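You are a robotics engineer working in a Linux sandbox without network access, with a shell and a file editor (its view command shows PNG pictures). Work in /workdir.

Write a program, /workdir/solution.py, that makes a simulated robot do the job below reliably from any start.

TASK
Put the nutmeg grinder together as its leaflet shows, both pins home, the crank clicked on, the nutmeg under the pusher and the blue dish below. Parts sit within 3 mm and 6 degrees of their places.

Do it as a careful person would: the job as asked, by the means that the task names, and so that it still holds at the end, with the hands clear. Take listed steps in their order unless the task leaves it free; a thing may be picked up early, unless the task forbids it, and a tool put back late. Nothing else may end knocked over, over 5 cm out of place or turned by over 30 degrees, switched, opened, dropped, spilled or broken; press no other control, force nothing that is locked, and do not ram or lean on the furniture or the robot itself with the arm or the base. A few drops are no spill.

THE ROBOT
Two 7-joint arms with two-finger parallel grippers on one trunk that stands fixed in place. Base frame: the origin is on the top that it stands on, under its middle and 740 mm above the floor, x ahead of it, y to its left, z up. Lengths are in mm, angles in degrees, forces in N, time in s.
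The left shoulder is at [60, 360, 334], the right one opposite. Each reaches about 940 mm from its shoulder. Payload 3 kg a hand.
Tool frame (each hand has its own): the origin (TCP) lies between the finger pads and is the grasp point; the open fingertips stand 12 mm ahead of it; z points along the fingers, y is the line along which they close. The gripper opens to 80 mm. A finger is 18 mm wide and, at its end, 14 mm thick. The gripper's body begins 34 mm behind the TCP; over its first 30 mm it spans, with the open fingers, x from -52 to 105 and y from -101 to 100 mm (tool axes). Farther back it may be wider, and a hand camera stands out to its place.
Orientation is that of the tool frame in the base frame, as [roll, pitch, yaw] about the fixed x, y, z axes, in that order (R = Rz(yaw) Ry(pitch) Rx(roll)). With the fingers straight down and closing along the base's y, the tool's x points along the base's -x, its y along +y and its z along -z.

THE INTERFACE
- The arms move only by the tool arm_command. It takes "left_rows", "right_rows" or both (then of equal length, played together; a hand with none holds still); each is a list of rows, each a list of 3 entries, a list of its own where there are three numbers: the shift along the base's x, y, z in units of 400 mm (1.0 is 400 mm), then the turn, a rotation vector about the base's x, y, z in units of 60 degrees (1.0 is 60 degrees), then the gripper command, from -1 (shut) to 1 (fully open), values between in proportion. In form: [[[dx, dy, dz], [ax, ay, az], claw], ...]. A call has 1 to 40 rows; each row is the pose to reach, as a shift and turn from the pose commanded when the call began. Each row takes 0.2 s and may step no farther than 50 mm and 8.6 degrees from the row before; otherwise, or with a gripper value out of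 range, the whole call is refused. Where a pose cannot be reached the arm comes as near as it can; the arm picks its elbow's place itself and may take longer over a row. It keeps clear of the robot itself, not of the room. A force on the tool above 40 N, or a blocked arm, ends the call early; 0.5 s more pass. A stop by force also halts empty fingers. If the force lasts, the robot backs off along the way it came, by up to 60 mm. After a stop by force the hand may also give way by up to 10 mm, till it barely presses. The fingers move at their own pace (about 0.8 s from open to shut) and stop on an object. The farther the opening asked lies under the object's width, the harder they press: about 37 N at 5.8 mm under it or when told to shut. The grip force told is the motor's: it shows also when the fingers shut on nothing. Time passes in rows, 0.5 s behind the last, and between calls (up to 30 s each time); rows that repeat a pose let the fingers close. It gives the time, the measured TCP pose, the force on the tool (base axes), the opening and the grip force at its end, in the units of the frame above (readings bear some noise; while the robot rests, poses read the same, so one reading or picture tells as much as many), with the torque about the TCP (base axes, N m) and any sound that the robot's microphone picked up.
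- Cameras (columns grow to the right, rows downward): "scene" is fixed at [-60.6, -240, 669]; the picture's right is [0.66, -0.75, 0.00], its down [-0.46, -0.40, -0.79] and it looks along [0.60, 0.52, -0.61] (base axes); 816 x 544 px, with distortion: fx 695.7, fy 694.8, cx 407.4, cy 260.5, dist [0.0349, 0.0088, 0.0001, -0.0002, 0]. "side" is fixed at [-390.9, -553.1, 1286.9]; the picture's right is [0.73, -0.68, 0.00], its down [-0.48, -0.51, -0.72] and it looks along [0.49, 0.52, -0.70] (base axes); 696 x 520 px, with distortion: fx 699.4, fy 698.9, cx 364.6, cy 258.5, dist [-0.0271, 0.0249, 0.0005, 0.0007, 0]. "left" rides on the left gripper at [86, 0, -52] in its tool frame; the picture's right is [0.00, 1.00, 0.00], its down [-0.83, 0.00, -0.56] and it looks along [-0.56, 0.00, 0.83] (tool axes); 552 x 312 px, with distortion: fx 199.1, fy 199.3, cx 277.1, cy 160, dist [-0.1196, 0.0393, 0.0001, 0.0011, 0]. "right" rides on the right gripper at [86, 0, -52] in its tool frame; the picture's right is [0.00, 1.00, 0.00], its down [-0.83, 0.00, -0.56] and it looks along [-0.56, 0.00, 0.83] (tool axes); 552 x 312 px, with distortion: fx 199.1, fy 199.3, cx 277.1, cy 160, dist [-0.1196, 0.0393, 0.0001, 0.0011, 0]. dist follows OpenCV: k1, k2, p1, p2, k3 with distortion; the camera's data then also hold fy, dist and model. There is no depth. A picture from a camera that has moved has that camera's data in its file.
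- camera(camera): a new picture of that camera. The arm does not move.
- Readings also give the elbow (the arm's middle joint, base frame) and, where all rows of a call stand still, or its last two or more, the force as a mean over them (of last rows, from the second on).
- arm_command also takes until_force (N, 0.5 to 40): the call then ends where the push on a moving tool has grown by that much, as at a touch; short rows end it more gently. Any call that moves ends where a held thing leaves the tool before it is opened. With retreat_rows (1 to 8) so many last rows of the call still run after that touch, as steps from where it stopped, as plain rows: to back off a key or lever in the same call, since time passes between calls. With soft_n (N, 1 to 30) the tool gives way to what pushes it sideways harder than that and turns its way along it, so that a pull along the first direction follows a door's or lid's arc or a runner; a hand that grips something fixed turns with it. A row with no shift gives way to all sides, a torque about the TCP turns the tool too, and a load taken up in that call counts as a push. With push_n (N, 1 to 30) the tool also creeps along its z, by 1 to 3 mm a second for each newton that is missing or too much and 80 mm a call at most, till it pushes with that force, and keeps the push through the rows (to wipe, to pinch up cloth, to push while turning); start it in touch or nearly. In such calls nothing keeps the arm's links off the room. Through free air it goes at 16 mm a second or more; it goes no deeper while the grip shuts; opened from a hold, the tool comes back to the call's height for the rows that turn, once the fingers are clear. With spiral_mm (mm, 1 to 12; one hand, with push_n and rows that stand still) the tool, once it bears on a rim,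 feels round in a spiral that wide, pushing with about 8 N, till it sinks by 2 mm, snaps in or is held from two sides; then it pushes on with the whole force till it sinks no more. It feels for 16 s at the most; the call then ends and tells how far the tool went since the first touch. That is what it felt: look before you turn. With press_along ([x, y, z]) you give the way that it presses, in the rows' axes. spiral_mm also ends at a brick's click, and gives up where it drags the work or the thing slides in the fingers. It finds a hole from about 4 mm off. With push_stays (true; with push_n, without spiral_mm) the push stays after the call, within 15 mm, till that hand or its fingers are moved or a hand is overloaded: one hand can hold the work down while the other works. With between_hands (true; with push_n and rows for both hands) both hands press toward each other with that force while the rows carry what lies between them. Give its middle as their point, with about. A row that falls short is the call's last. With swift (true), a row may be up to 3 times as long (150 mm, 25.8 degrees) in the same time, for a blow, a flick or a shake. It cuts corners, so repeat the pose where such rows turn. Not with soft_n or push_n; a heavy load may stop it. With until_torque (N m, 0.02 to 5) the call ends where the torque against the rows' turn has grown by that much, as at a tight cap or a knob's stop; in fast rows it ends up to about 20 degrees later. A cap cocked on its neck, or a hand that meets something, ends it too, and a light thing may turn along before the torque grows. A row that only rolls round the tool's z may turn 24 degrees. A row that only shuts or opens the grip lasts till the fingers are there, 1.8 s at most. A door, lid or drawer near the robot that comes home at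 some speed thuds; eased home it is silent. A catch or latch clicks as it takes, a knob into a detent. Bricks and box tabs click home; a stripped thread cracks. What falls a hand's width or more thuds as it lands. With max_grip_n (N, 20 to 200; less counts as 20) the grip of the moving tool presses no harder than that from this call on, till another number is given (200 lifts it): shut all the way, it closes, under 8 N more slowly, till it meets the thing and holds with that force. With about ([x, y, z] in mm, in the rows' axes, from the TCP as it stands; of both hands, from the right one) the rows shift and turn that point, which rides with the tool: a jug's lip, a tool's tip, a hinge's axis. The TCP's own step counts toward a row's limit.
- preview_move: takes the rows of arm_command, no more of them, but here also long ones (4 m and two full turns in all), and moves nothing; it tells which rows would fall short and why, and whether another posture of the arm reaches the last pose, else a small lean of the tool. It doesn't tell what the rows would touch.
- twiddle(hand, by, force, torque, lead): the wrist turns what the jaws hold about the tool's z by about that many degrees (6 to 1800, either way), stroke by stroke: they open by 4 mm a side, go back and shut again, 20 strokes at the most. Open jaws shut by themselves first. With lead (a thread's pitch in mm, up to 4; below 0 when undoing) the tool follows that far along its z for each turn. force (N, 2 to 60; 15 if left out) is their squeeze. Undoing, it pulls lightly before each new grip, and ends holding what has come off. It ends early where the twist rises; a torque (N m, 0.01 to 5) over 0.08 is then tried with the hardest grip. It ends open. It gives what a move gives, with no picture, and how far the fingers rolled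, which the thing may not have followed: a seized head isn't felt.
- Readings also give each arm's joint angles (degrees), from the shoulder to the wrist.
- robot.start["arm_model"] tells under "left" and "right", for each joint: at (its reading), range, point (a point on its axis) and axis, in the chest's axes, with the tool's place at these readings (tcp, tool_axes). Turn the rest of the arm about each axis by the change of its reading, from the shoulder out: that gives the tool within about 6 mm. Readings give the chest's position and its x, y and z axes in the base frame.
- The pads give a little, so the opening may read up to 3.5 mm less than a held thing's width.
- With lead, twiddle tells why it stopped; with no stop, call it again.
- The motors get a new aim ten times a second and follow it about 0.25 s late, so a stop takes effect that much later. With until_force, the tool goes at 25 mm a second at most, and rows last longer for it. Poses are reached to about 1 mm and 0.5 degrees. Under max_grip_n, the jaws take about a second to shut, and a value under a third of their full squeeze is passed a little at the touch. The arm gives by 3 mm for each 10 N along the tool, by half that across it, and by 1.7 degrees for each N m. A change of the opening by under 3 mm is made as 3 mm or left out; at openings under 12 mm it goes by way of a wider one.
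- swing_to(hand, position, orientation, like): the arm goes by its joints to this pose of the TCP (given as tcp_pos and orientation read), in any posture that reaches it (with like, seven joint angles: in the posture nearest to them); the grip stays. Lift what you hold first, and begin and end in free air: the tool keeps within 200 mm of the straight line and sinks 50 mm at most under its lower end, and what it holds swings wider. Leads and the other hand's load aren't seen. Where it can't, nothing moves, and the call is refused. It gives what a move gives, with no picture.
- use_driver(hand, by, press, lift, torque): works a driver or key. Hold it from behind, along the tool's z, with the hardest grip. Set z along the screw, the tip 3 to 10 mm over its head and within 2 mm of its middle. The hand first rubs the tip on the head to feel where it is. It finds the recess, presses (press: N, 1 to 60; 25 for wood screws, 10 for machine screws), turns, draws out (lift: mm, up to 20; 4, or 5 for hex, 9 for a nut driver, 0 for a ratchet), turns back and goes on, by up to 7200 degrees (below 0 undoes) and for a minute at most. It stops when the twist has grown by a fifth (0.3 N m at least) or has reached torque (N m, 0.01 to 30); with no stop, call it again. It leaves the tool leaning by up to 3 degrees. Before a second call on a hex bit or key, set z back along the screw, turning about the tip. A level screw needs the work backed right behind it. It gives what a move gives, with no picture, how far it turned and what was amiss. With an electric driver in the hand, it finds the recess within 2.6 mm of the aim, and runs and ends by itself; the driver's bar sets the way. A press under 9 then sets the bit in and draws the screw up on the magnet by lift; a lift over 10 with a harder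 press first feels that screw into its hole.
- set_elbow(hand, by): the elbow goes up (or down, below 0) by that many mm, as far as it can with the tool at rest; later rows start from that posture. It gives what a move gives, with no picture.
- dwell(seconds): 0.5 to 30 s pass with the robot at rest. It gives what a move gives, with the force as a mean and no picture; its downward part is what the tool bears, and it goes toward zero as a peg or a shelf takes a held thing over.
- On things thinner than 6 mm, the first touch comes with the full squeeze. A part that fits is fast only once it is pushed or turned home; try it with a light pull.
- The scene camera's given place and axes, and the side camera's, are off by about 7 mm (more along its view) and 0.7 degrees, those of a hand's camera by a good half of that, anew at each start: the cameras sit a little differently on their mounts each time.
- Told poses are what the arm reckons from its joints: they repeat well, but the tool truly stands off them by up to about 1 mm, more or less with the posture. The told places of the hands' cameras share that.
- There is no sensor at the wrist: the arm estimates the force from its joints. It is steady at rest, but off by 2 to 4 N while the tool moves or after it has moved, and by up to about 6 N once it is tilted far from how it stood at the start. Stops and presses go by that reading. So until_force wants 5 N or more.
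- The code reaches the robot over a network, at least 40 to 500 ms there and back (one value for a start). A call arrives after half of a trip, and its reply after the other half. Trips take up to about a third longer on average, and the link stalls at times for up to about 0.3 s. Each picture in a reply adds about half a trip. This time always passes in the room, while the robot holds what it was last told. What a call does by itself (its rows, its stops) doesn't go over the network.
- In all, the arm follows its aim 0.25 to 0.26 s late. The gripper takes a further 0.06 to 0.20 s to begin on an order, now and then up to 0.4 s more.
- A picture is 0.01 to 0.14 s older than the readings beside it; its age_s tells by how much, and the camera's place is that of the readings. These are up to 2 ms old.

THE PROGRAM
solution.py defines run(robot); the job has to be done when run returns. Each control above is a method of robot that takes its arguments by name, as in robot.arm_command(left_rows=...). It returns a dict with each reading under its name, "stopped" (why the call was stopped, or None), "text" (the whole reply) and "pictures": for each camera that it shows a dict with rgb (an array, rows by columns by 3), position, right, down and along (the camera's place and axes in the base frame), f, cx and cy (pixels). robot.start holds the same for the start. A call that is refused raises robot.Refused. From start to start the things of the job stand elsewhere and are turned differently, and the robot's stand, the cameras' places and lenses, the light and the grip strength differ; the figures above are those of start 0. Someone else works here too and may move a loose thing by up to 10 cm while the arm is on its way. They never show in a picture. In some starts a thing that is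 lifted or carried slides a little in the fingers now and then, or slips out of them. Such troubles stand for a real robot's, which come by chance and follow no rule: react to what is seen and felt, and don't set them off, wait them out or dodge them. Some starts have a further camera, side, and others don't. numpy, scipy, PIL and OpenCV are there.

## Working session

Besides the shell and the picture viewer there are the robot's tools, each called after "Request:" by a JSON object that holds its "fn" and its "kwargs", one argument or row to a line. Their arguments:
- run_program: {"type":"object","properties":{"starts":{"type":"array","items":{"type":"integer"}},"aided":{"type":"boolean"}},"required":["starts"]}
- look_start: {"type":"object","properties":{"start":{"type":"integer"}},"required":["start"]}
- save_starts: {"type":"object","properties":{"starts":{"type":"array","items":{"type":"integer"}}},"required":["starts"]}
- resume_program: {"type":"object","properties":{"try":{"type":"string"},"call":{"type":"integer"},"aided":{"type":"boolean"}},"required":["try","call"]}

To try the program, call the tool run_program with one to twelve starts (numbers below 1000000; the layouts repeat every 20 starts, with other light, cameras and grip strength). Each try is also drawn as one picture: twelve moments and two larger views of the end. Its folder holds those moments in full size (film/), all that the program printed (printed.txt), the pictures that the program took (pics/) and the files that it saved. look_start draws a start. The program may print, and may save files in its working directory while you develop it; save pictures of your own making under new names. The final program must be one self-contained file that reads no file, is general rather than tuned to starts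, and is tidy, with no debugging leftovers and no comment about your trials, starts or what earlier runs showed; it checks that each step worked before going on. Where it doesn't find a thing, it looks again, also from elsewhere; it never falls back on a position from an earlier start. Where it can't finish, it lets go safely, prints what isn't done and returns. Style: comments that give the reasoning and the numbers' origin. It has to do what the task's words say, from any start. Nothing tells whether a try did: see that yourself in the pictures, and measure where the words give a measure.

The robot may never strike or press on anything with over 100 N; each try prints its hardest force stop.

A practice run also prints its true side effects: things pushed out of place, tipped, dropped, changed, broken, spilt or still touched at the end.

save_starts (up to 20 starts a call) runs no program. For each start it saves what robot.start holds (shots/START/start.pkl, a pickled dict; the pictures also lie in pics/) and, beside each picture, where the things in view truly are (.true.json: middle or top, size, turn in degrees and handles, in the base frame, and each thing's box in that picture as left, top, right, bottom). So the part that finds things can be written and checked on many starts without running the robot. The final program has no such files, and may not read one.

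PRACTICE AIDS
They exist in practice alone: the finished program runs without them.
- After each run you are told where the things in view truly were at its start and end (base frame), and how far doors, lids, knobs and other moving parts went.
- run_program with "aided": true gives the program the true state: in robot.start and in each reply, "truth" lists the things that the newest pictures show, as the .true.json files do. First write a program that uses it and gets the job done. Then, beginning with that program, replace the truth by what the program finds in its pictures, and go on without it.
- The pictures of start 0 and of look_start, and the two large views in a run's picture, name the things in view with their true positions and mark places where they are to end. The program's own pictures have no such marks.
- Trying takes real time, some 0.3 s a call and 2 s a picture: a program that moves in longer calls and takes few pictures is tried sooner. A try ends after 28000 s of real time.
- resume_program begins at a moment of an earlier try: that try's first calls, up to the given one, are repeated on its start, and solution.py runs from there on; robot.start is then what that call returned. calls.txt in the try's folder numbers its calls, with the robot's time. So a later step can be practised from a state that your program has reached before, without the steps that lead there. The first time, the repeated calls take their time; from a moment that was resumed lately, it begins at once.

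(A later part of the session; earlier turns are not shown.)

```bash
cd /workdir; cat src/e_vision.py src/f_find.py
```

```text
# ---------------------------------------------------------------------------
# Seeing: the parts' edges are drawn into pictures, and poses are moved till they lie on the edges there
# ---------------------------------------------------------------------------


def hidden(P, tri):
    """Which points lie over 1 mm behind one of the triangles; both are given in the camera's frame."""
    a, b, c = tri[:, 0], tri[:, 1], tri[:, 2]
    n = np.cross(b - a, c - a)
    depth = (n * a).sum(1)
    a, b, c, n, depth = (v[depth < 0] for v in (a, b, c, n, depth))
    Q = P - unit(P)
    inside = (Q @ np.cross(a, b).T <= 0) & (Q @ np.cross(b, c).T <= 0) & (Q @ np.cross(c, a).T <= 0)
    return (inside & (Q @ n.T < depth)).any(1)


def facing(edges, eye):
    """Which edge points may show from an eye in their own frame: those on the outline, and sharp ones."""
    sight = unit(eye - edges[:, :3])
    one, two = (edges[:, 6:9] * sight).sum(1), (edges[:, 9:12] * sight).sum(1)
    return ((one > 0) != (two > 0)) | ((edges[:, 12] > 0) & (np.maximum(one, two) > 0.1))


class Mount:
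    """How far a camera sits off its told place, and how well that is known."""

    def __init__(self, mm, degrees):
        self.fix = np.zeros(6)
        self.kept = np.zeros(6)
        self.weight = self.at_first = np.diag(1 / np.array([mm, mm, 2 * mm, degrees, degrees, degrees]) ** 2)

    def forget(self):
        """Makes ready for a fit to the same pictures again, which must not count twice."""
        self.kept, self.weight = np.zeros(6), self.at_first


class View:
    """A picture with its camera. One from a hand also knows the tool's pose and the fingers' opening."""

    def __init__(self, picture, mount, tool, width):
        axes = np.stack([picture["right"], picture["down"], picture["along"]], 1)
        self.told = pose(picture["position"], Rotation.from_matrix(axes).as_matrix())
        self.mount, self.tool, self.width = mount, tool, width
        self.own = np.zeros(6)      # what this picture alone is off by, as the arm is in this posture
        self.f = np.array([picture["f"], picture.get("fy", picture["f"])])
        self.c = np.array([picture["cx"], picture["cy"]])
        self.dist = np.array(picture.get("dist", np.zeros(5)), float)
        self.rgb = np.asarray(picture["rgb"])
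        self.size = np.array(self.rgb.shape[1::-1])
        self.image = cv2.GaussianBlur(self.rgb.astype(np.float32), (0, 0), 0.6)
        self.fingers = [(finger_shape(width), tool)]
        self.free = np.pad(np.ones(self.size[::-1] - 4, np.uint8), 2)       # pixels that no finger covers
        for corners in self.pixels(apply(inv(self.told) @ tool, self.fingers[0][0].tri)):
            cv2.fillConvexPoly(self.free, corners.astype(np.int32), 0)
        self.free = cv2.erode(self.free, np.ones((9, 9)))

    @property
    def T(self):
        return self.told @ twist(self.mount.fix + self.own)

    def pixels(self, Q):
        """Where points in the camera's frame lie in the picture."""
        z = np.maximum(Q[..., 2], 1e-3)
        x, y = np.clip(Q[..., 0] / z, -3, 3), np.clip(Q[..., 1] / z, -3, 3)
        k1, k2, p1, p2, k3 = self.dist
        r2 = x * x + y * y
        g = 1 + r2 * (k1 + r2 * (k2 + r2 * k3))
        return np.stack([x * g + 2 * p1 * x * y + p2 * (r2 + 2 * x * x),
                         y * g + p1 * (r2 + 2 * y * y) + 2 * p2 * x * y], -1) * self.f + self.c

    def outline(self, shape, T, others=()):
        """The edge points of a shape that show: in its frame, in the picture, and the way across each."""
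        to_camera = inv(self.T)
        C, e = to_camera @ T, shape.edges
        Q = apply(C, e[:, :3])
        uv = self.pixels(Q)
        inside = (Q[:, 2] > 20) & (uv > 3).all(1) & (uv < self.size - 4).all(1)
        i = np.nonzero(inside & facing(e, inv(C)[:3, 3]))[0]
        for other, S in [(shape, T), *self.fingers, *others]:
            if len(i):
                tri = apply(to_camera @ S, other.tri)
                corners = self.pixels(tri.reshape(-1, 3))
                k = ((uv[i] > corners.min(0) - 3) & (uv[i] < corners.max(0) + 3)).all(1)
                if k.any():
                    k[k] = hidden(Q[i[k]], tri)
                    i = i[~k]
        along = unit(self.pixels(Q[i] + 0.5 * e[i, 3:6] @ C[:3, :3].T) - uv[i])
        return e[i, :3], uv[i], np.c_[-along[:, 1], along[:, 0]]

    def profiles(self, uv, across, span):
        """The colour's change across each edge point, every half pixel: as it is, and evened for brightness."""
        steps = np.arange(-span - 0.5, span + 0.51, 0.5)
        colour = 0
        for aside in (-1, 0, 1):
            X = (uv + aside * across[:, ::-1] * [1, -1])[:, None] + across[:, None] * steps[:, None]
            X = X.astype(np.float32)
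            colour = colour + cv2.remap(self.image, X[..., 0], X[..., 1], cv2.INTER_CUBIC,
                                        borderMode=cv2.BORDER_REPLICATE) / 3
        raw = np.linalg.norm(colour[:, 2:] - colour[:, :-2], axis=2)
        return steps[1:-1], raw, raw * np.sqrt(100 / (np.abs(colour[:, 1:-1]).mean(2) + 10))

    def match(self, uv, across, reach, near):
        """How far the picture's edge lies from each point, and the weight of that finding.

        Single points would snap to the wrong one of two close edges, so the whole outline first votes
        on a common shift of up to `reach` pixels; each point then takes the edge `near` that."""
        steps, raw, strength = self.profiles(uv, across, reach + 2 * near + 0.5)
        rows, voted = np.arange(len(uv)), np.zeros(len(uv))
        if reach:
            shifts = np.mgrid[-reach:reach + 0.1:0.5, -reach:reach + 0.1:0.5].reshape(2, -1)
            shifts = shifts[:, np.hypot(*shifts) <= reach]
            at = np.rint((across @ shifts - steps[0]) * 2).astype(int)
            votes = (strength / (strength + 10))[rows[:, None], at].sum(0)
            voted = across @ shifts[:, (votes * (1 - 0.1 * (np.hypot(*shifts) / reach) ** 2)).argmax()]
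        before, top, after = raw[:, :-2], raw[:, 1:-1], raw[:, 2:]
        steps, strength = steps[1:-1], strength[:, 1:-1]
        peak = (top > before) & (top >= after) & (strength > 2)
        j = (peak * np.minimum(strength, 25) ** 0.7 * np.exp(-0.5 * ((steps - voted[:, None]) / near) ** 2)).argmax(1)
        before, top, after, peak, strength = (v[rows, j] for v in (before, top, after, peak, strength))
        offset = steps[j] + 0.25 * (before - after) / np.minimum(before - 2 * top + after, -1e-6)
        weight = peak * strength / (strength + 6) / (1 + ((offset - voted) / near) ** 2) ** 2
        return np.where(peak, offset, 0), weight


class Body:
    """Parts that move as one in a fit. `sigma` tells how far (mm, degrees) it may lie from T along and
    about the axes of `axes`; 0 fixes it. With `held`, poses are given in the tool frame."""

    def __init__(self, parts, T, sigma, axes=EYE4, held=False):
        self.parts, self.start, self.axes, self.held = parts, T, axes, held
        self.weight = 1 / np.maximum(np.array(sigma, float), 1e-4) ** 2
        self.move = np.zeros(6)
        self.score, self.points, self.spread = 0.0, 0, np.array(sigma, float)

    @property
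    def T(self):
        return self.start @ self.axes @ twist(self.move) @ inv(self.axes)

    def seen_from(self, view):
        return view.tool @ self.T if self.held else self.T


# Errors of neighbouring edge points go together, so each counts as if it were 1.5 pixels unsure.
PIXEL_WEIGHT = 1 / 1.5 ** 2
# From posture to posture the told tool pose is off by some tenths of a mm.
POSTURE_WEIGHT = 1 / np.array([0.25, 0.25, 0.25, 0.05, 0.05, 0.05]) ** 2
FINE = ((0, 1.5), (0, 1.0), (0, 1.0))


def fit(bodies, views, reaches=(4, 2), screens=(), learn=False):
    """Moves bodies, and camera mounts as far as they are unsure, till the edges agree (Gauss-Newton).

    `screens` are further things that may hide them. With `learn`, the mounts keep what was found."""
    mounts = list({id(v.mount): v.mount for v in views}.values())
    items = bodies + mounts + views
    at = {id(item): np.arange(6) + 6 * k for k, item in enumerate(items)}
    for reach, near in [(r, 1.5) for r in reaches] + list(FINE):
        H, g = np.zeros((6 * len(items),) * 2), np.zeros(6 * len(items))
        for body in bodies:
            body.score, body.points = 0.0, 0
        for view in views:
            shown = [(body, SHAPES[name], body.seen_from(view) @ S) for body in bodies for name, S in body.parts]
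            for body in bodies:
                found = [(T, *view.outline(shape, T, [s[1:] for s in shown if s[2] is not T] + list(screens)))
                         for owner, shape, T in shown if owner is body]
                if sum(len(f[1]) for f in found) < 8:
                    continue
                W = np.vstack([apply(T, P) for T, P, _, _ in found])
                uv, across = np.vstack([f[2] for f in found]), np.vstack([f[3] for f in found])
                offset, weight = view.match(uv, across, reach, near)
                body.score += weight.sum()
                body.points += len(weight)
                camera, frame = view.T, body.seen_from(view) @ body.axes
                Q = apply(inv(camera), W)
                G = np.stack([((view.pixels(Q + 0.01 * d) - uv) * across).sum(1) / 0.01 for d in np.eye(3)], 1)
                by_camera = -np.c_[G, np.radians(np.cross(Q, G))]
                G = G @ camera[:3, :3].T @ frame[:3, :3]
                by_body = np.c_[G, np.radians(np.cross(apply(inv(frame), W), G))]
                J = np.c_[by_body, by_camera, by_camera]
                k = np.r_[at[id(body)], at[id(view.mount)], at[id(view)]]
                H[np.ix_(k, k)] += J.T @ (J * weight[:, None]) * PIXEL_WEIGHT
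                g[k] += J.T @ (weight * offset) * PIXEL_WEIGHT
        priors = ([(np.diag(b.weight), b.move) for b in bodies] + [(m.weight, m.fix - m.kept) for m in mounts]
                  + [(np.diag(POSTURE_WEIGHT), v.own) for v in views])
        for item, (weight, value) in zip(items, priors):
            H[np.ix_(at[id(item)], at[id(item)])] += weight
            g[at[id(item)]] -= weight @ value
        unsure = np.linalg.inv(H)
        step = unsure @ g
        for item, value in zip(items, [b.move for b in bodies] + [m.fix for m in mounts] + [v.own for v in views]):
            value += step[at[id(item)]]
    for body in bodies:
        body.score /= max(body.points, 1)
        body.spread = np.sqrt(np.diag(unsure)[at[id(body)]])
    for mount in mounts:
        if learn:
            mount.kept, mount.weight = mount.fix.copy(), np.linalg.inv(unsure[np.ix_(at[id(mount)], at[id(mount)])])
        mount.fix = mount.kept.copy()
    for view in views:
        view.own[:] = 0


# ---------------------------------------------------------------------------
# Finding: pictures are laid onto level slices over the table, where a part's edges agree at their height
# ---------------------------------------------------------------------------

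CELL, LEVEL = 2.5, 5.0      # mm across and up; a picture from 350 mm has 1.8 mm a pixel


def tints(image):
    """How red, blue, dark grey and pale each pixel is, from 0 to 1. Ratios hold in any light; wood, which
    is nearest to red, has more green than blue."""
    r, g, b = np.moveaxis(image, -1, 0)
    total = r + g + b + 30
    grey = (0.13 - np.abs(r - b) / total) / 0.05
    return np.clip([((r - 2 * g + b) / total - 0.05) / 0.1, ((b - r) / total - 0.03) / 0.08,
                    np.minimum(grey, (450 - total) / 100), np.minimum(grey + 0.5, (total - 300) / 100)], 0, 1)


RED, BLUE, DARK, PALE = range(4)
# Points inside a part, with the colour that is seen there from any side.
PAINT = {
    "base": [(DARK, x, y, 14) for x in (-55, 0, 55) for y in (-35, 35)],
    "pin": [(RED, 0, 0, -11)],
    "drum": [(RED, 23 * np.cos(a), 23 * np.sin(a), 2) for a in range(6)],
    "crank": [(RED, 0, 0, 11), (DARK, 55.5, 0, -14)],
    "chute": [(RED, x, y, 21) for x in (-14, 14) for y in (-14, 14)],
    "dish": [(BLUE, x, y, 10) for x in (-12, 12) for y in (-12, 12)],
    "leaflet": [(PALE, x, 6, 15) for x in range(-195, 196, 30)],
}


class Slices:
    """What some views show of a patch of the table, slice by slice.

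    An edge is a complex number whose angle is twice the edge's: so its two sides count alike, while
    edges that cross, as in clutter, cancel. `slack` (mm) widens the edges for cameras that are unsure."""

    def __init__(self, views, low, high, slack):
        self.views, self.low, self.slack, self.done = views, np.array(low, float), slack, {}
        self.grid = np.stack(np.meshgrid(np.arange(low[0], high[0], CELL), np.arange(low[1], high[1], CELL), [0.0]),
                             -1)[:, :, 0]

    def __getitem__(self, level):
        if level not in self.done:
            edges, colours, count = 0, 0, 0.5       # half a blank view, so that one view alone counts less
            for view in self.views:
                Q = apply(inv(view.T), self.grid + UP * level * LEVEL)
                u, v = np.moveaxis(view.pixels(Q).astype(np.float32), -1, 0)
                image = cv2.remap(view.image, u, v, cv2.INTER_LINEAR, borderMode=cv2.BORDER_REPLICATE)
                seen = cv2.remap(view.free, u, v, cv2.INTER_NEAREST) * (Q[..., 2] > 20)
                slope = (cv2.Sobel(image, -1, 1, 0) + 1j * cv2.Sobel(image, -1, 0, 1)) / 8
                edge = (slope * slope).sum(2) * 100 / (image.mean(2) + 10)
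                size = np.sqrt(np.abs(edge)) + 1e-6
                edges, colours, count = edges + seen * edge / size / (size + 8), colours + seen * tints(image), count + seen
            layers = np.stack([edges.real, edges.imag, *colours]) / count
            self.done[level] = [cv2.GaussianBlur(a.astype(np.float32), (0, 0), self.slack / CELL) for a in layers]
        return self.done[level]

    def gather(self, terms):
        """For each place of a thing, the weighted sum of layers at points that go with it."""
        total = np.zeros(self.grid.shape[:2], np.float32)
        rows, columns = total.shape
        for layer, weight, (x, y, z) in terms:
            i, j = int(round(y / CELL)), int(round(x / CELL))
            if abs(i) < rows and abs(j) < columns:
                part = total[max(-i, 0):rows - max(i, 0), max(-j, 0):columns - max(j, 0)]
                part += weight * self[int(round(z / LEVEL))][layer][max(i, 0):rows + min(i, 0), max(j, 0):columns + min(j, 0)]
        return total

    def guesses(self, name, lying, period, count, taken):
        """The likeliest poses of a part that rests as `lying` does; it looks the same every `period` degrees."""
        shape, eye = SHAPES[name], TR(0, 0, 400) @ RX(180)
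        C = inv(eye) @ lying
        e = shape.edges[facing(shape.edges, inv(C)[:3, 3])]
        e = e[~hidden(apply(C, e[:, :3]), apply(C, shape.tri))]
        P, d = apply(lying, e[:, :3]), e[:, 3:6] @ lying[:3, :3].T
        keep = np.nonzero((np.abs(d[:, 2]) < 0.9) & (P[:, 2] < 100))[0]
        keep = np.random.default_rng(0).permutation(keep)[:90]
        P, across = P[keep], -unit(d[keep, :2]).view(complex)[:, 0] ** 2
        paint = np.array(PAINT.get(name.strip("12"), np.zeros((0, 4))))
        # From one turn to the next, the farthest point goes by two cells.
        yaws = np.linspace(0, period, int(np.radians(period) * np.hypot(*P.T[:2]).max() / (2 * CELL)) + 1, False)
        best, best_yaw = np.full(self.grid.shape[:2], -1.0), np.zeros(self.grid.shape[:2])
        for yaw in yaws:
            Q, w = apply(RZ(yaw), P), across * np.exp(2j * np.radians(yaw)) / len(P)
            score = self.gather([(0, float(a.real), p) for a, p in zip(w, Q)] + [(1, float(a.imag), p) for a, p in zip(w, Q)])
            if len(paint):
                spots = apply(RZ(yaw) @ lying, paint[:, 1:])
                score *= self.gather([(2 + int(c), 1 / len(paint), p) for c, p in zip(paint[:, 0], spots)])
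            best_yaw[score > best] = yaw
            best = np.maximum(best, score)
        i, j = np.nonzero((best >= cv2.dilate(best, np.ones((7, 7)))) & (best > 0.05))
        order = np.argsort(-best[i, j])[:60]
        found = [(best[i[k], j[k]], pose(self.grid[i[k], j[k]]) @ RZ(best_yaw[i[k], j[k]]) @ lying) for k in order]
        # Two things cannot fill the same room.
        points = np.vstack([shape.edges[::5, :3]] + [S[:3, 3] for S, _, _ in shape.solids])
        points = np.c_[points, np.zeros(len(points))]
        return [(score, T) for score, T in found if distance(placed(T[None], points), taken)[0] > -5][:count]


def on_side(height, length):
    """A part with its z level, along y, and its middle over the origin."""
    return TR(0, 0, height) @ RX(-90) @ TR(0, 0, -length / 2)


# How each part can rest on the table, the way it is laid out first, and the degrees after which it looks
# the same again. Pins and drum come on the rest.
LYING = {
    "base": [(EYE4, 360)], "leaflet": [(EYE4, 360)],
    "dish": [(EYE4, 1)],
    "chute": [(EYE4, 90), (on_side(18, 42), 180)],
    "crank": [(on_side(14, 0) @ RZ(a) @ TR(-28, 0, 0), 360) for a in (180, 0)],
    "housing": [(EYE4, 360)] + [(on_side(h, 93) @ RZ(a), 360) for h, a in ((28, 0), (28, 180), (25, 90), (29, 270))],
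    "pin1": [(on_side(19, 27), 360), (on_side(9, 27), 360)],
    "pin2": [(on_side(19, 27), 360), (on_side(9, 27), 360)],
    "drum": [(on_side(39, 88) @ RZ(90), 360), (on_side(24, 88) @ RZ(90), 360), (EYE4, 1)],
    "column": [(EYE4, 90), (on_side(15, 80), 180)],
    "pusher": [(EYE4, 90), (on_side(14, 60), 360)],
    "nutmeg": [(EYE4, 1)],
}
# Share of an outline that lies on edges: a part that is there gets 0.42 to 0.8, clutter mostly under 0.35.
SURE, LIKELY = 0.46, 0.38


def others(places, *names):
    return [(SHAPES[name], T) for name, T in places.items() if name not in names]


def resting(name, T, mm, degrees, loose=0.0):
    """A part that may have slid on what it rests on; a `loose` one may also lie higher or aslant."""
    middle = apply(T, SHAPES[name].tri.mean((0, 1)))
    yaw = 0 if name in ("dish", "nutmeg") else degrees
    return Body([(name, EYE4)], T, (mm, mm, loose, 2 * loose, 2 * loose, yaw), axes=inv(T) @ pose(middle))


def hole_contrast(T, views, screens):
    """How much darker than their faces the column's pin holes look, if it stands at T."""
    spots = np.array([[x, 0, z] for x, z in ((0, 0), (1, 0), (-1, 0), (0, 1), (0, -1), (7, 0), (-7, 0), (0, 7), (0, -7))])
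    total, weights = 0.0, 0.01
    for view in views:
        to_camera = inv(view.T)
        for side in (1, -1):
            for z in (12.7, 66.8):
                Q = apply(to_camera @ T, spots + [0, side * 14.8, z])
                squarely = -side * unit(Q[0]) @ (to_camera @ T)[:3, 1]
                u, v = np.clip(view.pixels(Q), 0, view.size - 1).T.astype(np.float32)
                if (squarely > 0.2 and view.free[v.astype(int), u.astype(int)].all()
                        and not any(hidden(Q[:1], apply(to_camera @ S, shape.tri))[0] for shape, S in screens)):
                    grey = cv2.remap(view.image, u[None], v[None], cv2.INTER_LINEAR)[0].mean(1)
                    weight = squarely * (200 / Q[0, 2]) ** 2
                    total, weights = total + weight * (1 - grey[:5].mean() / grey[5:].mean()), weights + weight
    return total / weights


def fitted(name, T, views, screens, mm, loose=0.0):
    """A resting part fitted from about T. What its outline hardly tells is settled by trying each way:
    where the housing's mouth is, and which of the column's faces have the holes."""
    upright = abs(T[2, 2]) > 0.9
    bodies = [resting(name, T @ RZ(a), mm, 8, loose) for a in range(0, 360, 90 if name == "housing" and upright else 360)]
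    for body in bodies:
        fit([body], views, (mm * 200 / np.mean([gap(view.T, T)[0] for view in views]) // 0.5 * 0.5 + 1,), screens)
    body = max(bodies, key=lambda body: body.score)
    if name == "column" and hole_contrast(body.T @ RZ(90), views, screens) > hole_contrast(body.T, views, screens) + 0.03:
        body.start, body.axes = body.start @ RZ(90), RZ(-90) @ body.axes
    return body


def find(name, slices, places, anyhow=False):
    """The pose of a part in the slices, or None. `places` are the other things; with `anyhow` it may have
    fallen over."""
    views, screens = slices.views, others(places, name)
    taken = solids_of(places, but=[name, "rest"] if name in ("pin1", "pin2", "drum") else [name])
    guesses = [guess for lying, period in LYING[name][:None if anyhow else 1]
               for guess in slices.guesses(name, lying, period, 12, taken)]
    best = None
    for k, (_, T) in enumerate(sorted(guesses, key=lambda guess: -guess[0])):
        body = fitted(name, T, views, screens, 2 * slices.slack + 1, 2 * anyhow)
        if body.points > 30 and body.score > (best.score if best else LIKELY):
            best = body
        if best and best.score > SURE and k >= 4 * anyhow:
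            break
    return best and best.T


def rest_under(places):
    """The rest is wood on wood and shows badly, but at first the pins and the drum lie on it: their middles
    at (-65, -15), (-15, -15) and (60, 0)."""
    pins = (apply(places["pin1"], [0, 0, 13.5]) + apply(places["pin2"], [0, 0, 13.5])) / 2
    x, y, _ = apply(places["drum"], [0, 0, 44])
    return TR(x, y, 0) @ RZ(np.degrees(np.arctan2(y - pins[1], x - pins[0]) - np.arctan2(15, 100))) @ TR(-60, 0, 0)
```

```bash
cd /workdir; cat src/g_arm.py
```

```text
# ---------------------------------------------------------------------------
# Moving an arm
# ---------------------------------------------------------------------------


class Trouble(Exception):
    """A step did not work; the text says what was seen or felt."""


class Arm:
    def __init__(self, job, hand, parking):
        self.job, self.robot, self.hand = job, job.robot, hand
        self.chain = Chain(self.robot.start, hand)
        self.mount = Mount(4.0, 0.5)        # the hand cameras' errors as the robot's description gives them
        self.opening = 80.0                 # what the fingers were last told
        self.load, self.grip = None, None   # the part in the hand, and its pose in the tool frame
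        self.taken, self.held_width = None, 0.0     # that pose and the opening when it was gripped
        self.parking, self.parked = parking, self.chain.solve(parking)[0][0]
        self.other = None
        self.barred = []                    # poses that looked reachable, but are not

    def read(self, what):
        return np.array(self.job.reply[self.hand + "_" + what], float)

    @property
    def T(self):
        return pose(self.read("tcp_pos"), Rotation.from_euler("xyz", self.read("orientation"), degrees=True).as_matrix())

    @property
    def width(self):
        return float(self.read("width"))

    def force(self):
        key = "mean force" if self.hand + "_mean force" in self.job.reply else "ft_force"
        return self.read(key)

    def as_rows(self, poses):
        """Rows through poses. They count from the pose as it reads, so a steady sag drops out."""
        now = self.T
        return {self.hand + "_rows": [[((T[:3, 3] - now[:3, 3]) / 400).tolist(), (untwist(T @ inv(now))[3:] / 60).tolist(),
                                       self.opening / 40 - 1] for T in poses]}

    def rows(self, poses, opening=None, **options):
        self.opening = self.opening if opening is None else float(np.clip(opening, 0, 80))
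        return self.job.call("arm_command", **self.as_rows(poses), **options)

    def step(self, shift):
        """Rows for a small shift. Under load they must count from the pose as commanded, not as it reads."""
        return {self.hand + "_rows": [[(np.asarray(shift) / 400).tolist(), [0, 0, 0], self.opening / 40 - 1]] * 3}

    def check_load(self):
        if self.load and (self.width < self.held_width - 6 or "left the tool" in str(self.job.reply["stopped"])):
            name, self.load = self.load, None
            self.job.places[name] = self.T @ self.grip
            self.job.lost.add(name)
            raise Trouble(f"the {name} slipped out of the fingers")

    def load_balls(self):
        return load_balls(self.load, self.grip) if self.load else None

    def follow(self, poses, opening=None):
        """Runs through poses in free air, and makes sure that it got there."""
        while poses:
            now = self.T
            # The arm shares a turn of the hand out among its joints, so its elbow is seen to every 70 degrees.
            n = next((k for k, T in enumerate(poses[:38]) if k and gap(now, T)[1] > 70), min(len(poses), 38))
            piece, poses = poses[:n], poses[n:]
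            reply = self.rows(line(now, piece[0], 45, 8) + piece[1:], opening)
            self.check_load()
            if reply["stopped"] or gap(self.T, piece[-1])[0] > 8:
                self.barred.append((poses or piece)[-1])
                raise Trouble(f"the {self.hand} arm did not get where it was sent ({reply['stopped'] or 'out of reach'})")
            self.tidy_elbow()

    def move(self, T, step=20.0, opening=None):
        self.follow(line(self.T, T, step), opening)

    def settle(self, T):
        """Takes out what a move left of its error."""
        for _ in range(2):
            mm, degrees = gap(self.T, T)
            if mm > 0.25 or degrees > 0.15:
                self.rows(line(self.T, T, 5) + [T])

    def fingers(self, opening, **options):
        self.rows([self.T] * 2, opening, **options)
        for _ in range(4):
            before = self.width
            self.rows([self.T])
            if abs(self.width - before) < 0.3:
                break

    def push(self, way, length, force, step=1.5):
        """Goes up to `length` along `way` till the push has grown by `force`; tells whether it touched."""
        now = self.T
        reply = self.rows(line(now, shifted(now, way * length), max(step, length / 38)), until_force=force)
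        self.check_load()
        return bool(reply["stopped"])

    def tidy_elbow(self):
        """The arm lets its elbow drift aside; the plans, and the room to the wall, count on it on top."""
        q, room = self.chain.solve(self.T)
        if room[0] > 0 and np.linalg.norm(self.chain.frames(q[0])[0][:3, 3] - self.read("elbow")) > 35:
            dbg("   elbow", self.hand, (self.read("joint angles") - q[0]).round(), self.job.reply["time"])
            self.job.call("set_elbow", hand=self.hand, by=100)
            dbg("   elbow", self.hand, (self.read("joint angles") - q[0]).round(), self.job.reply["time"])

    def reaches(self, T):
        """Asks the robot, which keeps a wider berth of itself in places, whether a pose can be had."""
        self.other.park()
        first, last = self.chain.solve([self.T, T])[0]
        way = list(self.chain.frames(np.linspace(first, last, 8)[1:-1])[3]) + [T]
        if "no clear posture" in self.job.call("preview_move", **self.as_rows(way))["text"]:
            self.barred.append(T)
            dbg("  barred", self.hand, fmt(T))
            return False
        return True

    def look(self):
        reply = self.job.call("camera", camera=self.hand)
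        dbg_look(self, reply)
        return View(reply["pictures"][self.hand], self.mount, self.T, self.width)

    def links(self, q):
        elbow, fore, wrist, _ = self.chain.frames(q)
        shoulder = elbow @ TR(-CRANKED, 0, -UPPER) @ RZ(-self.chain.sign * q[..., 2])
        return np.concatenate([placed(shoulder, SHOULDER), placed(elbow, ELBOW), placed(fore, FOREARM),
                               placed(wrist, WRIST_LINK)], -2)

    def pedestals(self):
        """Both arms' fixed feet and the camera mast between them, as they measure in the pictures, with the
        berth that the robot keeps of them."""
        feet = [(pose(arm.chain.shoulder * [1, 1, 0] + [0, 0, z]), np.array([r, r, h]), True)
                for arm, radius in ((self, 78), (self.other, 87)) for r, z, h in ((90, 30, 30), (radius, 200, 200))]
        between = (self.chain.shoulder + self.other.chain.shoulder) / 2
        return feet + [(pose(between), np.array([60, 60, 600]), True)]

    def as_solids(self, q=None):
        """This arm as something that the other may hit."""
        q = self.read("joint angles") if q is None else q
        tool = self.chain.frames(q)[3]
        balls = [(pose(b[:3]), np.full(3, b[3]), True) for b in self.links(q)]
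        return balls + [(tool @ TR(0, 0, -80), np.array([32, 104, 46]), False),
                        (tool @ TR(70, 0, -65), np.array([38, 22, 32]), False),
                        (tool @ TR(0, 0, -11), np.array([11, 60, 23]), False),
                        (tool @ TR(0, 0, -140), np.array([75, 75, 30]), True)]

    def hand_clearance(self, tool, width, solids, extra=None, far=40.0, fingers=1.0):
        """Air (mm, beyond the margins) between the hand at each pose and the solids. That at the fingers
        counts `fingers` times."""
        hand = HAND if extra is None else np.vstack([HAND, extra])
        return np.minimum(distance(placed(tool, hand), solids + self.pedestals(), far),
                          fingers * distance(placed(tool, finger_balls(width)), solids, far / fingers))

    def clearance(self, q, width, solids, extra=None, far=40.0, fingers=1.0):
        """The same for the whole arm in each posture."""
        return np.minimum(self.hand_clearance(self.chain.frames(q)[3], width, solids, extra, far, fingers),
                          distance(self.links(q), solids, far))

    def can_be_at(self, T, load=True):
        """Whether the arm reaches a pose, and touches nothing there (with its load, if that counts)."""
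        q, room = self.chain.solve(T)
        solids = solids_of(self.job.places, but=[self.load]) + self.other.as_solids()
        return room[0] > 0 and self.clearance(q, self.width, solids, self.load_balls() if load else None)[0] > -3

    def travel(self, T, opening=None):
        """Goes to a pose by a way that keeps clear of all that is known, straight in the joints if it can."""
        solids = solids_of(self.job.places, but=[self.load]) + self.other.as_solids()
        width = self.width if self.load or opening is None else max(self.width, opening)
        load = self.load_balls()
        (first, last), room = self.chain.solve([self.T, T])
        if room[0] < -10:
            first = self.read("joint angles")
        ends = self.clearance(np.array([first, last]), width, solids, load)

        def postures(way):
            return np.vstack([np.linspace(a, b, int(np.abs(b - a).max() / 2.5) + 2)[1:] for a, b in zip(way, way[1:])])

        def is_clear(q, air):
            # Near its ends, a way needs no more air than they have themselves.
            P = self.chain.frames(np.vstack([first, q]))[3][:, :3, 3]
            wanted = np.minimum.reduce([np.full(len(q), air),
                                        ends[0] - 1 + air / 100 * np.linalg.norm(P[1:] - P[0], axis=1),
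                                        ends[1] - 1 + air / 100 * np.linalg.norm(P[1:] - P[-1], axis=1)])
            return all((self.clearance(q[k::4], width, solids, load, air + 1) >= wanted[k::4]).all()
                       for k in (2, 0, 1, 3) if len(q) > k)

        for air, tries in ((15, 30), (8, 120), (3, 300)) if room[1] > 0 and ends[1] > -3 else ():
            for q in map(postures, self.ways(first, last, tries)):
                if is_clear(q, air):
                    dbg("   way", self.hand, air, len(q)) if air < 15 else None
                    poses = list(self.chain.frames(q)[3][:-1]) + [T]
                    return self.follow(thinned(self.T, poses, 25 if self.load else 40), opening)
        self.barred.append(T)
        raise Trouble(f"the {self.hand} arm finds no clear way")

    def park(self):
        if gap(self.T, self.parking)[0] > 20:
            self.travel(self.parking)

    def ways(self, first, last, tries):
        """Ways in the joints: the straight one, then over the top, then by random postures; short ones first."""
        def exits(q):
            T = self.chain.frames(q)[3]
            poses = [shifted(T @ TR(0, 0, -back), UP * up) for up in (50, 110, 180) for back in (0, 50)]
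            found, room = self.chain.solve(poses)
            return [[]] + [[p] for p, r in zip(found, room) if r > JOINT_ROOM and np.abs(p - q).max() < 60]

        yield from sorted(([first] + a + b + [last] for a in exits(first) for b in exits(last)),
                          key=lambda way: np.abs(np.diff(way, axis=0)[:, :6]).max(1).sum() + len(way))
        dice = np.random.default_rng(tries)
        for k in range(tries):
            # Leaning the upper arm back and opening the elbow lifts the hand and hardly tilts it.
            spread, lift = np.array([1, 1, 0, 1, 1, 1, 2]) * (4 + 25 * k / tries), np.array([0, -12, 0, 0, 0, 12, 0])
            vias = [first + (last - first) * t + dice.normal(size=7) * spread + lift for t in np.sort(dice.random(1 + k % 2))]
            yield [first, *np.clip(vias, self.chain.limits[:, 0] + JOINT_ROOM, self.chain.limits[:, 1] - JOINT_ROOM), last]


def thinned(start, poses, step):
    """As few of the poses as keep each row within `step` mm and 7 degrees."""
    kept = [start]
    for before, T in zip([start] + poses, poses):
        mm, degrees = gap(kept[-1], T)
        if (mm > step or degrees > 7) and before is not kept[-1]:
            kept += line(kept[-1], before, step, 7)
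    return kept[1:] + line(kept[-1], poses[-1], step, 7)
```

```bash
cd /workdir; cat src/h_plan.py
```

```text
# ---------------------------------------------------------------------------
# Planning: which hand takes a part how, and where the base has to stand for that
# ---------------------------------------------------------------------------

# The leaflet's steps 2 to 11: the part, what takes it, its pose on that, the way in, how deep it goes in,
# and how far short of home the hand may let go of it. The pins come from the base's label side (-y).
Seat = namedtuple("Seat", "taker pose way depth shorts")
SEATS = {
    "column": Seat("base", TR(SOCKET_X, 0, 16), -UP, 23, (0,)),
    "pin1": Seat("base", TR(SOCKET_X, -22, 29) @ RX(-90), EYE4[1, :3], 49, (0, 8, 16)),
    "housing": Seat("column", TR(0, 0, 56.5), -UP, 23.5, (0,)),
    "pin2": Seat("housing", TR(0, -22, 10.5) @ RX(-90), EYE4[1, :3], 49, (0, 8, 16)),
    "drum": Seat("housing", TR(41, 0, AXLE_Z) @ RZ(180) @ RY(90), -EYE4[0, :3], 72, (19, 24)),
    "crank": Seat("housing", TR(-51.8, 0, AXLE_Z) @ RZ(90) @ RX(90), EYE4[0, :3], 17, (0,)),
    "chute": Seat("housing", TR(0, 0, 81), -UP, 12, (0,)),
    "nutmeg": Seat("chute", TR(0, 0, -7.5), -UP, 50, (48,)),
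    "pusher": Seat("chute", TR(0, 0, 14.5), -UP, 27.5, (0, 10)),
    "dish": Seat("base", TR(RECESS_X, 0, 12), -UP, 4, (0,)),
}
HANGING = TR(-51.8, 0, AXLE_Z) @ RY(90)     # the crank on the housing once it is let go


def lean(heading, tilt):
    """The tool pointing down, turned about the upright, its fingers tilted toward its camera's side."""
    return RZ(heading) @ RY(tilt) @ DOWN


def grasps(frame, headings, width, best, ahead=0.0, most=65):
    """Tool poses round a point of a part, which lies `ahead` of the TCP; the width there; what each costs."""
    return [(frame @ lean(heading, tilt) @ TR(0, 0, -ahead), width, abs(tilt - best) / 15)
            for heading in headings for tilt in range(-most, most + 1, 5)]


# The points are high enough for the fingertips (12 to 15 mm under the TCP) to clear what is below.
SQUARE, ROUND = range(0, 360, 90), range(0, 360, 30)
GRASPS = {
    # Closing along the base, the pads bear its weight's lever; across it, it would swing between them.
    "base": grasps(TR(SOCKET_X, 0, 32), (90, 270), 43.7, 0, most=20),
    "column": grasps(TR(0, 0, 70), SQUARE, 30, 10),
    "pin": grasps(RX(90) @ TR(0, -17.5, 8), (270,), 18, 35) + grasps(RX(90) @ TR(0, -17.5, 8), (90,), 18, -60),
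    "housing": grasps(TR(0, 0, 86), (0, 180), 45.2, 10) + grasps(TR(-2, 0, 79), (90, 270), 54, 10),
    "drum": grasps(RY(-90) @ TR(17, 0, 1), (180,), 45.4, 35) + grasps(RY(-90) @ TR(17, 0, 1), (0,), 45.4, -20),
    # The crank is taken by its ball, with one finger's side against its arm (15.2 mm wide). Without that
    # backing it would turn in the fingers, and sit askew, when it is pressed on.
    "crank": [(RX(-90 * up) @ TR(55.5, up * (9.3 / np.cos(a) + 7.6 * np.tan(abs(a))), 0) @ lean(heading, np.degrees(a))
               @ TR(0, 0, -3.5), 27.6, abs(a * up * (180 - heading) / 90 - 0.2) * 4)
              for up in (1, -1) for heading in (90, 270) for a in np.radians(range(-42, 43, 6))],
    "chute": grasps(TR(0, 0, 32), SQUARE, 36, 5),
    "nutmeg": grasps(TR(0, 0, 11), ROUND, 22, 0, 6, 30),
    "pusher": grasps(TR(0, 0, 50), ROUND, 23, 5, 4, 50),
    "dish": grasps(TR(0, 0, 23.4), ROUND, 56, -20, 7, 40),
}
GRASPS = {name: sorted((grasp for grasp in table if distance(placed(grasp[0][None], HAND), SHAPES[name].solids, table=False) > 0),
                       key=lambda grasp: grasp[2]) for name, table in GRASPS.items()}
# Turns that leave a part as it was.
ALIKE = {
    "column": [RZ(a) @ end for a in (0, 180) for end in (EYE4, TR(0, 0, 80) @ RX(180))],
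    "chute": [RZ(a) @ end for a in SQUARE for end in (EYE4, TR(0, 0, 41.7) @ RX(180))],
    "pin": [RZ(a) for a in SQUARE], "pusher": [RZ(a) for a in SQUARE],
    "drum": [RZ(a) for a in ROUND], "nutmeg": [RZ(a) for a in ROUND], "dish": [RZ(a) for a in ROUND],
}

GOOD = 8.0                  # mm of air, or degrees of joint room, beyond which more is no use
GAPE, SLACKEN = 20.0, 10.0  # how much wider than a part the fingers stand to take it, and to let it go
BACK, LIFT = 40.0, 20.0     # mm of straight way before a grasp, and of straight lift after it

# Where a part is to be let go, the way in, the length of that way, and what this choice costs.
Goal = namedtuple("Goal", "pose way length cost seat short")
# `lying` is the part's pose as the grasp counts it.
Plan = namedtuple("Plan", "name worth margin arm grasp width lying goal")


def kind(name):
    return name.rstrip("12")


def goals_for(name, places):
    seat = SEATS[name]
    way = places[seat.taker][:3, :3] @ seat.way
    # The crank goes on with its arm to either side, level or aslant; let go, it swings down.
    turns = [(side + a, abs(a) / 30) for a in (0, 20, -20, 40, -40, 60, -60) for side in (0, 180)] if name == "crank" else [(0, 0)]
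    return [Goal(shifted(places[seat.taker] @ seat.pose @ RZ(a), -way * short), way, seat.depth - short,
                 cost + (short - seat.shorts[0]) / 4, seat.pose @ RZ(a), short) for a, cost in turns for short in seat.shorts]


def goal_on_table(T):
    return Goal(T, -UP, 0.0, 0.0, None, 0)


def entry(goal):
    """The shift from a goal to where the free move ends and the way in begins."""
    return -goal.way * (goal.length + 12) + UP * 5 * (goal.way[2] < -0.5)


def margins(arm, stages, width, solids):
    """For each of many choices, the least margin over a move. Each stage is a stack of poses, and is joined
    to the first by a straight line."""
    least = np.where(stages[0][:, 2, 2] < -0.2, GOOD, -99.0)       # no hand gets under a part on a table
    for T in arm.barred:
        for poses in stages:
            alike = np.einsum("nij,ij->n", poses[:, :3, :3], T[:3, :3]) > 1 + 2 * np.cos(np.radians(7))
            least[alike & (np.linalg.norm(poses[:, :3, 3] - T[:3, 3], axis=1) < 15)] = -99
    postures = np.zeros((len(stages), len(least), 7))
    for q, poses in zip(postures, stages):
        k = np.nonzero(least > 0)[0]
        q[k], room = arm.chain.solve(poses[k])
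        # On a straight line, the arm cannot change over to another posture.
        steady = np.abs(q[k] - postures[0, k]).max(1, initial=0) < 40
        least[k] = np.minimum(least[k], np.where(steady, room - JOINT_ROOM, -99))
    # Fingers have to come close to things, so a millimetre there counts as four.
    for q in postures:
        k = np.nonzero(least > 0)[0]
        least[k] = np.minimum(least[k], arm.clearance(q[k], width, solids, far=GOOD, fingers=4))
    for poses in stages[1:] if len(least) else ():
        for part in np.linspace(0, 1, int(gap(stages[0][0], poses[0])[0] / 12) + 2)[1:-1]:
            k = np.nonzero(least > 0)[0]
            tool = stages[0][k] + part * (poses[k] - stages[0][k])
            least[k] = np.minimum(least[k], arm.hand_clearance(tool, width, solids, far=GOOD, fingers=4))
    return least


def plan_move(arm, name, places, goals, enough=np.inf):
    """The best way for one hand to bring a part to one of the goals, or None. Cheap grasps are tried first.
    A part that has no place counts as lying wherever that suits the grasp."""
    table = GRASPS[kind(name)]
    alike = places[name] @ np.array(ALIKE.get(kind(name), [EYE4])) if name in places else LYING[name][0][0][None]
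    solids, best, known = solids_of(places, but=[name]) + arm.other.as_solids(arm.other.parked), None, {}
    for first in range(0, len(table), 24):
        G, widths, costs = (np.array(column) for column in zip(*table[first:first + 24]))
        if best and (best.worth >= GOOD - costs[0] or best.margin >= enough):
            break
        for width in set(widths):
            for goal in goals:
                k = np.nonzero((widths == width) & (GOOD - costs - goal.cost > (best.worth if best else -99)))[0]
                T = goal.pose @ G[k]
                put = margins(arm, [T, pose(entry(goal)) @ T, T @ TR(0, 0, -BACK)], width + SLACKEN, solids)
                k, put = k[put > 0], put[put > 0]
                if not len(k):
                    continue
                T = (alike[:, None] @ G[k]).reshape(-1, 4, 4)
                # Symmetry brings the same tool pose up again and again, so each is rated once.
                keys = [S.round(2).tobytes() for S in T + 1000]
                new = list({key: i for i, key in enumerate(keys) if key not in known}.values())
                if new:
                    N = T[new]
                    rated = (margins(arm, [N, N @ TR(0, 0, -BACK), TR(0, 0, LIFT) @ N], min(width + GAPE, 80), solids)
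                             if name in places else distance(placed(N, HAND), [], GOOD))
                    known.update(zip([keys[i] for i in new], rated))
                margin = np.minimum(np.reshape([known[key] for key in keys], (len(alike), -1)), put)
                # A part is best taken with the fingers closing level, and not far from upright.
                aslant = (10 * np.abs(T[:, 2, 1]) + (1 + T[:, 2, 2])).reshape(margin.shape)
                worth = np.where(margin > 0, margin - costs[k] - goal.cost - aslant, -99)
                i, j = np.unravel_index(worth.argmax(), worth.shape)
                if worth[i, j] > (best.worth if best else -99):
                    best = Plan(name, worth[i, j], margin[i, j], arm, G[k[j]], width, alike[i], goal)
    return best


def push_frame(name, places):
    """The point where a pin or the drum is pushed home, with x along the push and z up."""
    seat = SEATS[name]
    heading = np.degrees(np.arctan2(seat.way[1], seat.way[0]))
    return places[seat.taker] @ pose(seat.pose[:3, 3]) @ RZ(heading) @ (TR(0, 0, 0) if name == "drum" else TR(-22, 0, 2))


Push = namedtuple("Push", "worth margin arm pose opening")


def plan_pushes(arm, name, places, short):
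    """All ways for a hand to push a pin or the drum home with the fingertips' leading edge, best first. A pin
    is pushed with shut fingers; on the drum's rim (radius 20 to 25 mm) they stand 30 mm apart, and the hand
    may roll about the drum."""
    frame, opening = push_frame(name, places), 30 if name == "drum" else 0
    choices = [(frame @ RX(roll) @ lean(heading, side * tilt) @ TR(-9 * side, 0, -12), abs(roll) / 60 + abs(tilt - 40) / 20)
               for roll in (range(-90, 91, 15) if name == "drum" else (0,))
               for heading, side in ((180, 1), (0, -1)) for tilt in range(8, 76, 6)]
    T, costs = (np.array(column) for column in zip(*choices))
    solids = solids_of(places, but=[name]) + arm.other.as_solids(arm.other.parked)
    margin = margins(arm, [T, pose(-frame[:3, 0] * (short + 25)) @ T], opening, solids)
    return [Push(margin[k] - costs[k], margin[k], arm, T[k], opening) for k in np.argsort(costs - margin) if margin[k] > 0]


def best_of(plans):
    return max(filter(None, plans), key=lambda plan: plan.worth, default=None)


def backstop(arm, T, pushes):
    """Of the pushes on the drum, the best beside the arm that holds the crank at the tool pose T."""
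    helper, q = arm.other, arm.chain.solve([T, T @ TR(0, 0, -BACK)])[0]
    postures = helper.chain.solve([push.pose for push in pushes])[0]
    air = helper.clearance(postures, 30, arm.as_solids(q[0]), far=GOOD)
    return best_of(push._replace(worth=push.worth - max(push.margin - a, 0), margin=min(push.margin, a))
                   for push, a in zip(pushes, air) if a > 0)


def built_up_to(name, places):
    """The places as they will be when it is this part's turn."""
    places = dict(places)
    for earlier, seat in list(SEATS.items())[:list(SEATS).index(name)]:
        places[earlier] = places[seat.taker] @ (HANGING if earlier == "crank" else seat.pose)
    return places


def with_push(plan, push):
    """A plan is only as good as the push that goes with it."""
    lost = push and max(plan.margin - push.margin, 0)
    return push and plan._replace(worth=plan.worth - lost, margin=plan.margin - lost)


def plan_step(arms, name, places, enough=np.inf):
    """The best plan for one of the leaflet's steps, or None. The first arm, which stands in front of the
    work, is preferred."""
    best, goals = None, goals_for(name, places)
    for arm, cost in zip(arms, (0, 3)):
        pushes = plan_pushes(arm.other, "drum", places, 0) if name == "crank" else None
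        for some in [goals] if pushes is None else [[goal] for goal in goals if pushes]:
            if best and (best.worth >= GOOD - cost - some[0].cost or best.margin >= enough):
                break
            plan = plan_move(arm, name, places, some, enough)
            if plan and pushes:
                plan = with_push(plan, backstop(arm, plan.goal.pose @ plan.grasp, pushes))
            best = best_of([best, plan and plan._replace(worth=plan.worth - cost)])
    if best and kind(name) in ("pin", "drum"):
        return with_push(best, best_of(push for arm in arms for push in plan_pushes(arm, name, places, best.goal.short + 2)))
    return best


LOOSE = ("column", "housing", "crank", "chute", "nutmeg", "pusher", "dish")     # these may be set aside
HARDEST_FIRST = ("pin1", "pin2", "dish", "crank", "drum", "housing", "column", "chute", "pusher", "nutmeg")
UNDOABLE, ONE_MOVE = 50.0, 4.0      # what it costs if a step can't be done, and to move a part once more


def without(places, names):
    return {name: T for name, T in places.items() if name not in names}


def has_air(name, poses, places):
    """Whether a part would have 10 mm of air all round at each pose."""
    balls = placed(np.reshape(poses, (-1, 4, 4)), load_balls(name, EYE4))
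    return distance(balls, solids_of(places, but=[name]), 11, table=False) > 10


def table_spots(name, places, yaws, step):
    """Poses of a part that are surely on the table: within the outline of the things that stand on it."""
    feet = np.vstack([apply(T, SHAPES[n].tri.reshape(-1, 3)) for n, T in places.items()])
    table = cv2.convexHull(feet[feet[:, 2] < 12, :2].astype(np.float32))
    lying = LYING[name][-1 if kind(name) == "pin" else 0][0]
    x, y = np.round(places[name][:2, 3])
    return np.array([TR(x + i, y + j, 0) @ RZ(yaw) @ lying
                     for i in range(-20 * step, 20 * step, step) for j in range(-20 * step, 20 * step, step)
                     if cv2.pointPolygonTest(table, (x + i, y + j), True) > (50 if name == "base" else 15) for yaw in yaws])


def lack(arms, names, places, floor=UNDOABLE, undoable=UNDOABLE):
    """What these steps lack of a fair margin, summed up. The sum ends once it has passed `floor`."""
    total = 0.0
    for name in sorted(names, key=HARDEST_FIRST.index):
        if total >= floor:
            break
        plan = plan_step(arms, name, built_up_to(name, places), enough=3)
        # The dish goes in close under the housing wherever the base stands.
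        total += max((1 if name == "dish" else 3) - plan.margin, 0) if plan else undoable
    return total


def plan_shift(arms, name, T, places):
    """How a part is moved to a place on the table, or None."""
    plans = (plan_move(arm, name, places, [goal_on_table(T)], enough=3) for arm in arms)
    return next(filter(None, plans), None) if has_air(name, T, places)[0] else None


def plan_site(arms, places):
    """Where the base should stand, or None if it may stay. Drum and crank come from its two ends and the pins
    from its front, so the leaflet is best behind it. Loose parts can be cleared away, at a cost."""
    base, front, bare = places["base"], yaw_of(places["leaflet"]), without(places, LOOSE)
    sites = table_spots("base", places, front + np.arange(-45, 46, 15), 20)
    sites = sites[has_air("base", sites, bare)]
    costs = (ONE_MOVE * (1 + sum(~has_air("base", sites, {name: places[name]}) for name in LOOSE))
             + [gap(T, base)[0] / 100 + abs(wrap(yaw_of(T) - front)) / 30 for T in sites])
    best, least = None, UNDOABLE
    for tries, (cost, T) in enumerate([(0.0, base)] + sorted(zip(costs, sites), key=lambda site: site[0])):
        if cost >= least - 1 or (tries > 60 and least < UNDOABLE):
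            break
        cost += lack(arms, SEATS, {**bare, "base": T}, least - cost)
        if cost < least and (T is base or plan_shift(arms, "base", T, bare)):
            covered = [name for name in LOOSE if not has_air("base", T, {name: places[name]})[0]]
            cost += lack(arms, SEATS, {**without(places, covered), "base": T}, least - cost, ONE_MOVE)
            if cost < least:
                best, least = None if T is base else T, cost
    return best


def blockers(doable, places, loose):
    """The fewest loose parts that must go elsewhere for something to become doable; None if that won't do."""
    gone = list(loose)
    if not doable(without(places, gone)):
        return None
    for name in loose:
        if doable(without(places, set(gone) - {name})):
            gone.remove(name)
    return gone


def plan_aside(arms, doable, places, steps, site):
    """A move of a loose part that brings something nearer to being doable, and spoils none of the steps that
    are left, for which the base will stand on `site`; or None."""
    loose = [name for name in steps if name in LOOSE]
    gone = blockers(doable, places, loose) or []
    for name in gone:
        def can_be_taken(places):
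            return any(plan_move(arm, name, places, [goal_on_table(places[name])], enough=0) for arm in arms)

        def can_follow(step, T):
            later = {**without(places, gone), name: T, "base": site}
            return lack(arms, [step], without(later, [name] if T is None else [])) < UNDOABLE

        if not can_be_taken(places):
            plan = plan_aside(arms, can_be_taken, places, [step for step in steps if step != name], site)
            if plan:
                return plan
            continue
        spots = table_spots(name, places, range(0, LYING[name][0][1], 45), 30)
        spots = spots[has_air(name, spots, places) & has_air(name, spots, {"base": site})]
        # The left hand is most at ease some 450 mm from its shoulder, and the tower needs 150 mm round it. A
        # little chance keeps the tries from crowding on one place.
        costs = (np.abs(np.linalg.norm(spots[:, :2, 3] - arms[0].chain.shoulder[:2], axis=1) - 450) / 3
                 + np.maximum(150 - np.linalg.norm(spots[:, :3, 3] - apply(site, [SOCKET_X, 0, 0]), axis=1), 0)
                 + 60 * np.random.default_rng(0).random(len(spots)))
        kept = [step for step in steps if step == name or can_follow(step, None)]
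        for T in spots[np.argsort(costs)[:250]]:
            plan = can_follow(name, T) and plan_shift(arms, name, T, places)
            if plan and doable({**without(places, gone), name: T}) and all(can_follow(step, T) for step in kept):
                return plan
    return None


# The hand camera in the tool frame, as the robot's description gives it.
CAMERA = TR(86, 0, -52) @ RY(-34) @ RZ(90)


def plan_view(arm, places, point, heading, slope, reach):
    """A tool pose from which the camera sees a point, from about `reach` mm away, looking along `heading`
    and `slope` degrees downward; or None. The point lies above the picture's middle, clear of the fingers."""
    choices = [(pose(point) @ RZ(heading + turned) @ RY(90 + min(slope + steeper, 90)) @ RZ(roll - 90)
                @ TR(0, 0, -reach - farther) @ RX(-10) @ inv(CAMERA),
                abs(turned) / 12 + steeper / 8 + farther / 25 + abs(roll) / 200)
               for turned in (0, -20, 20, -45, 45) for steeper in (0, 12, 25) for farther in (0, 40, 90)
               for roll in range(-180, 180, 45)]
    T, costs = (np.array(column) for column in zip(*choices))
    q, room = arm.chain.solve(T)
    k = np.nonzero(room > JOINT_ROOM + 3)[0]
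    solids = solids_of(places, but=[arm.load]) + arm.other.as_solids()
    air = arm.clearance(q[k], 80, solids, arm.load_balls(), 25)
    k, air = k[air > 10], air[air > 10]
    return T[k[(air / 5 - costs[k]).argmax()]] if len(k) else None
```

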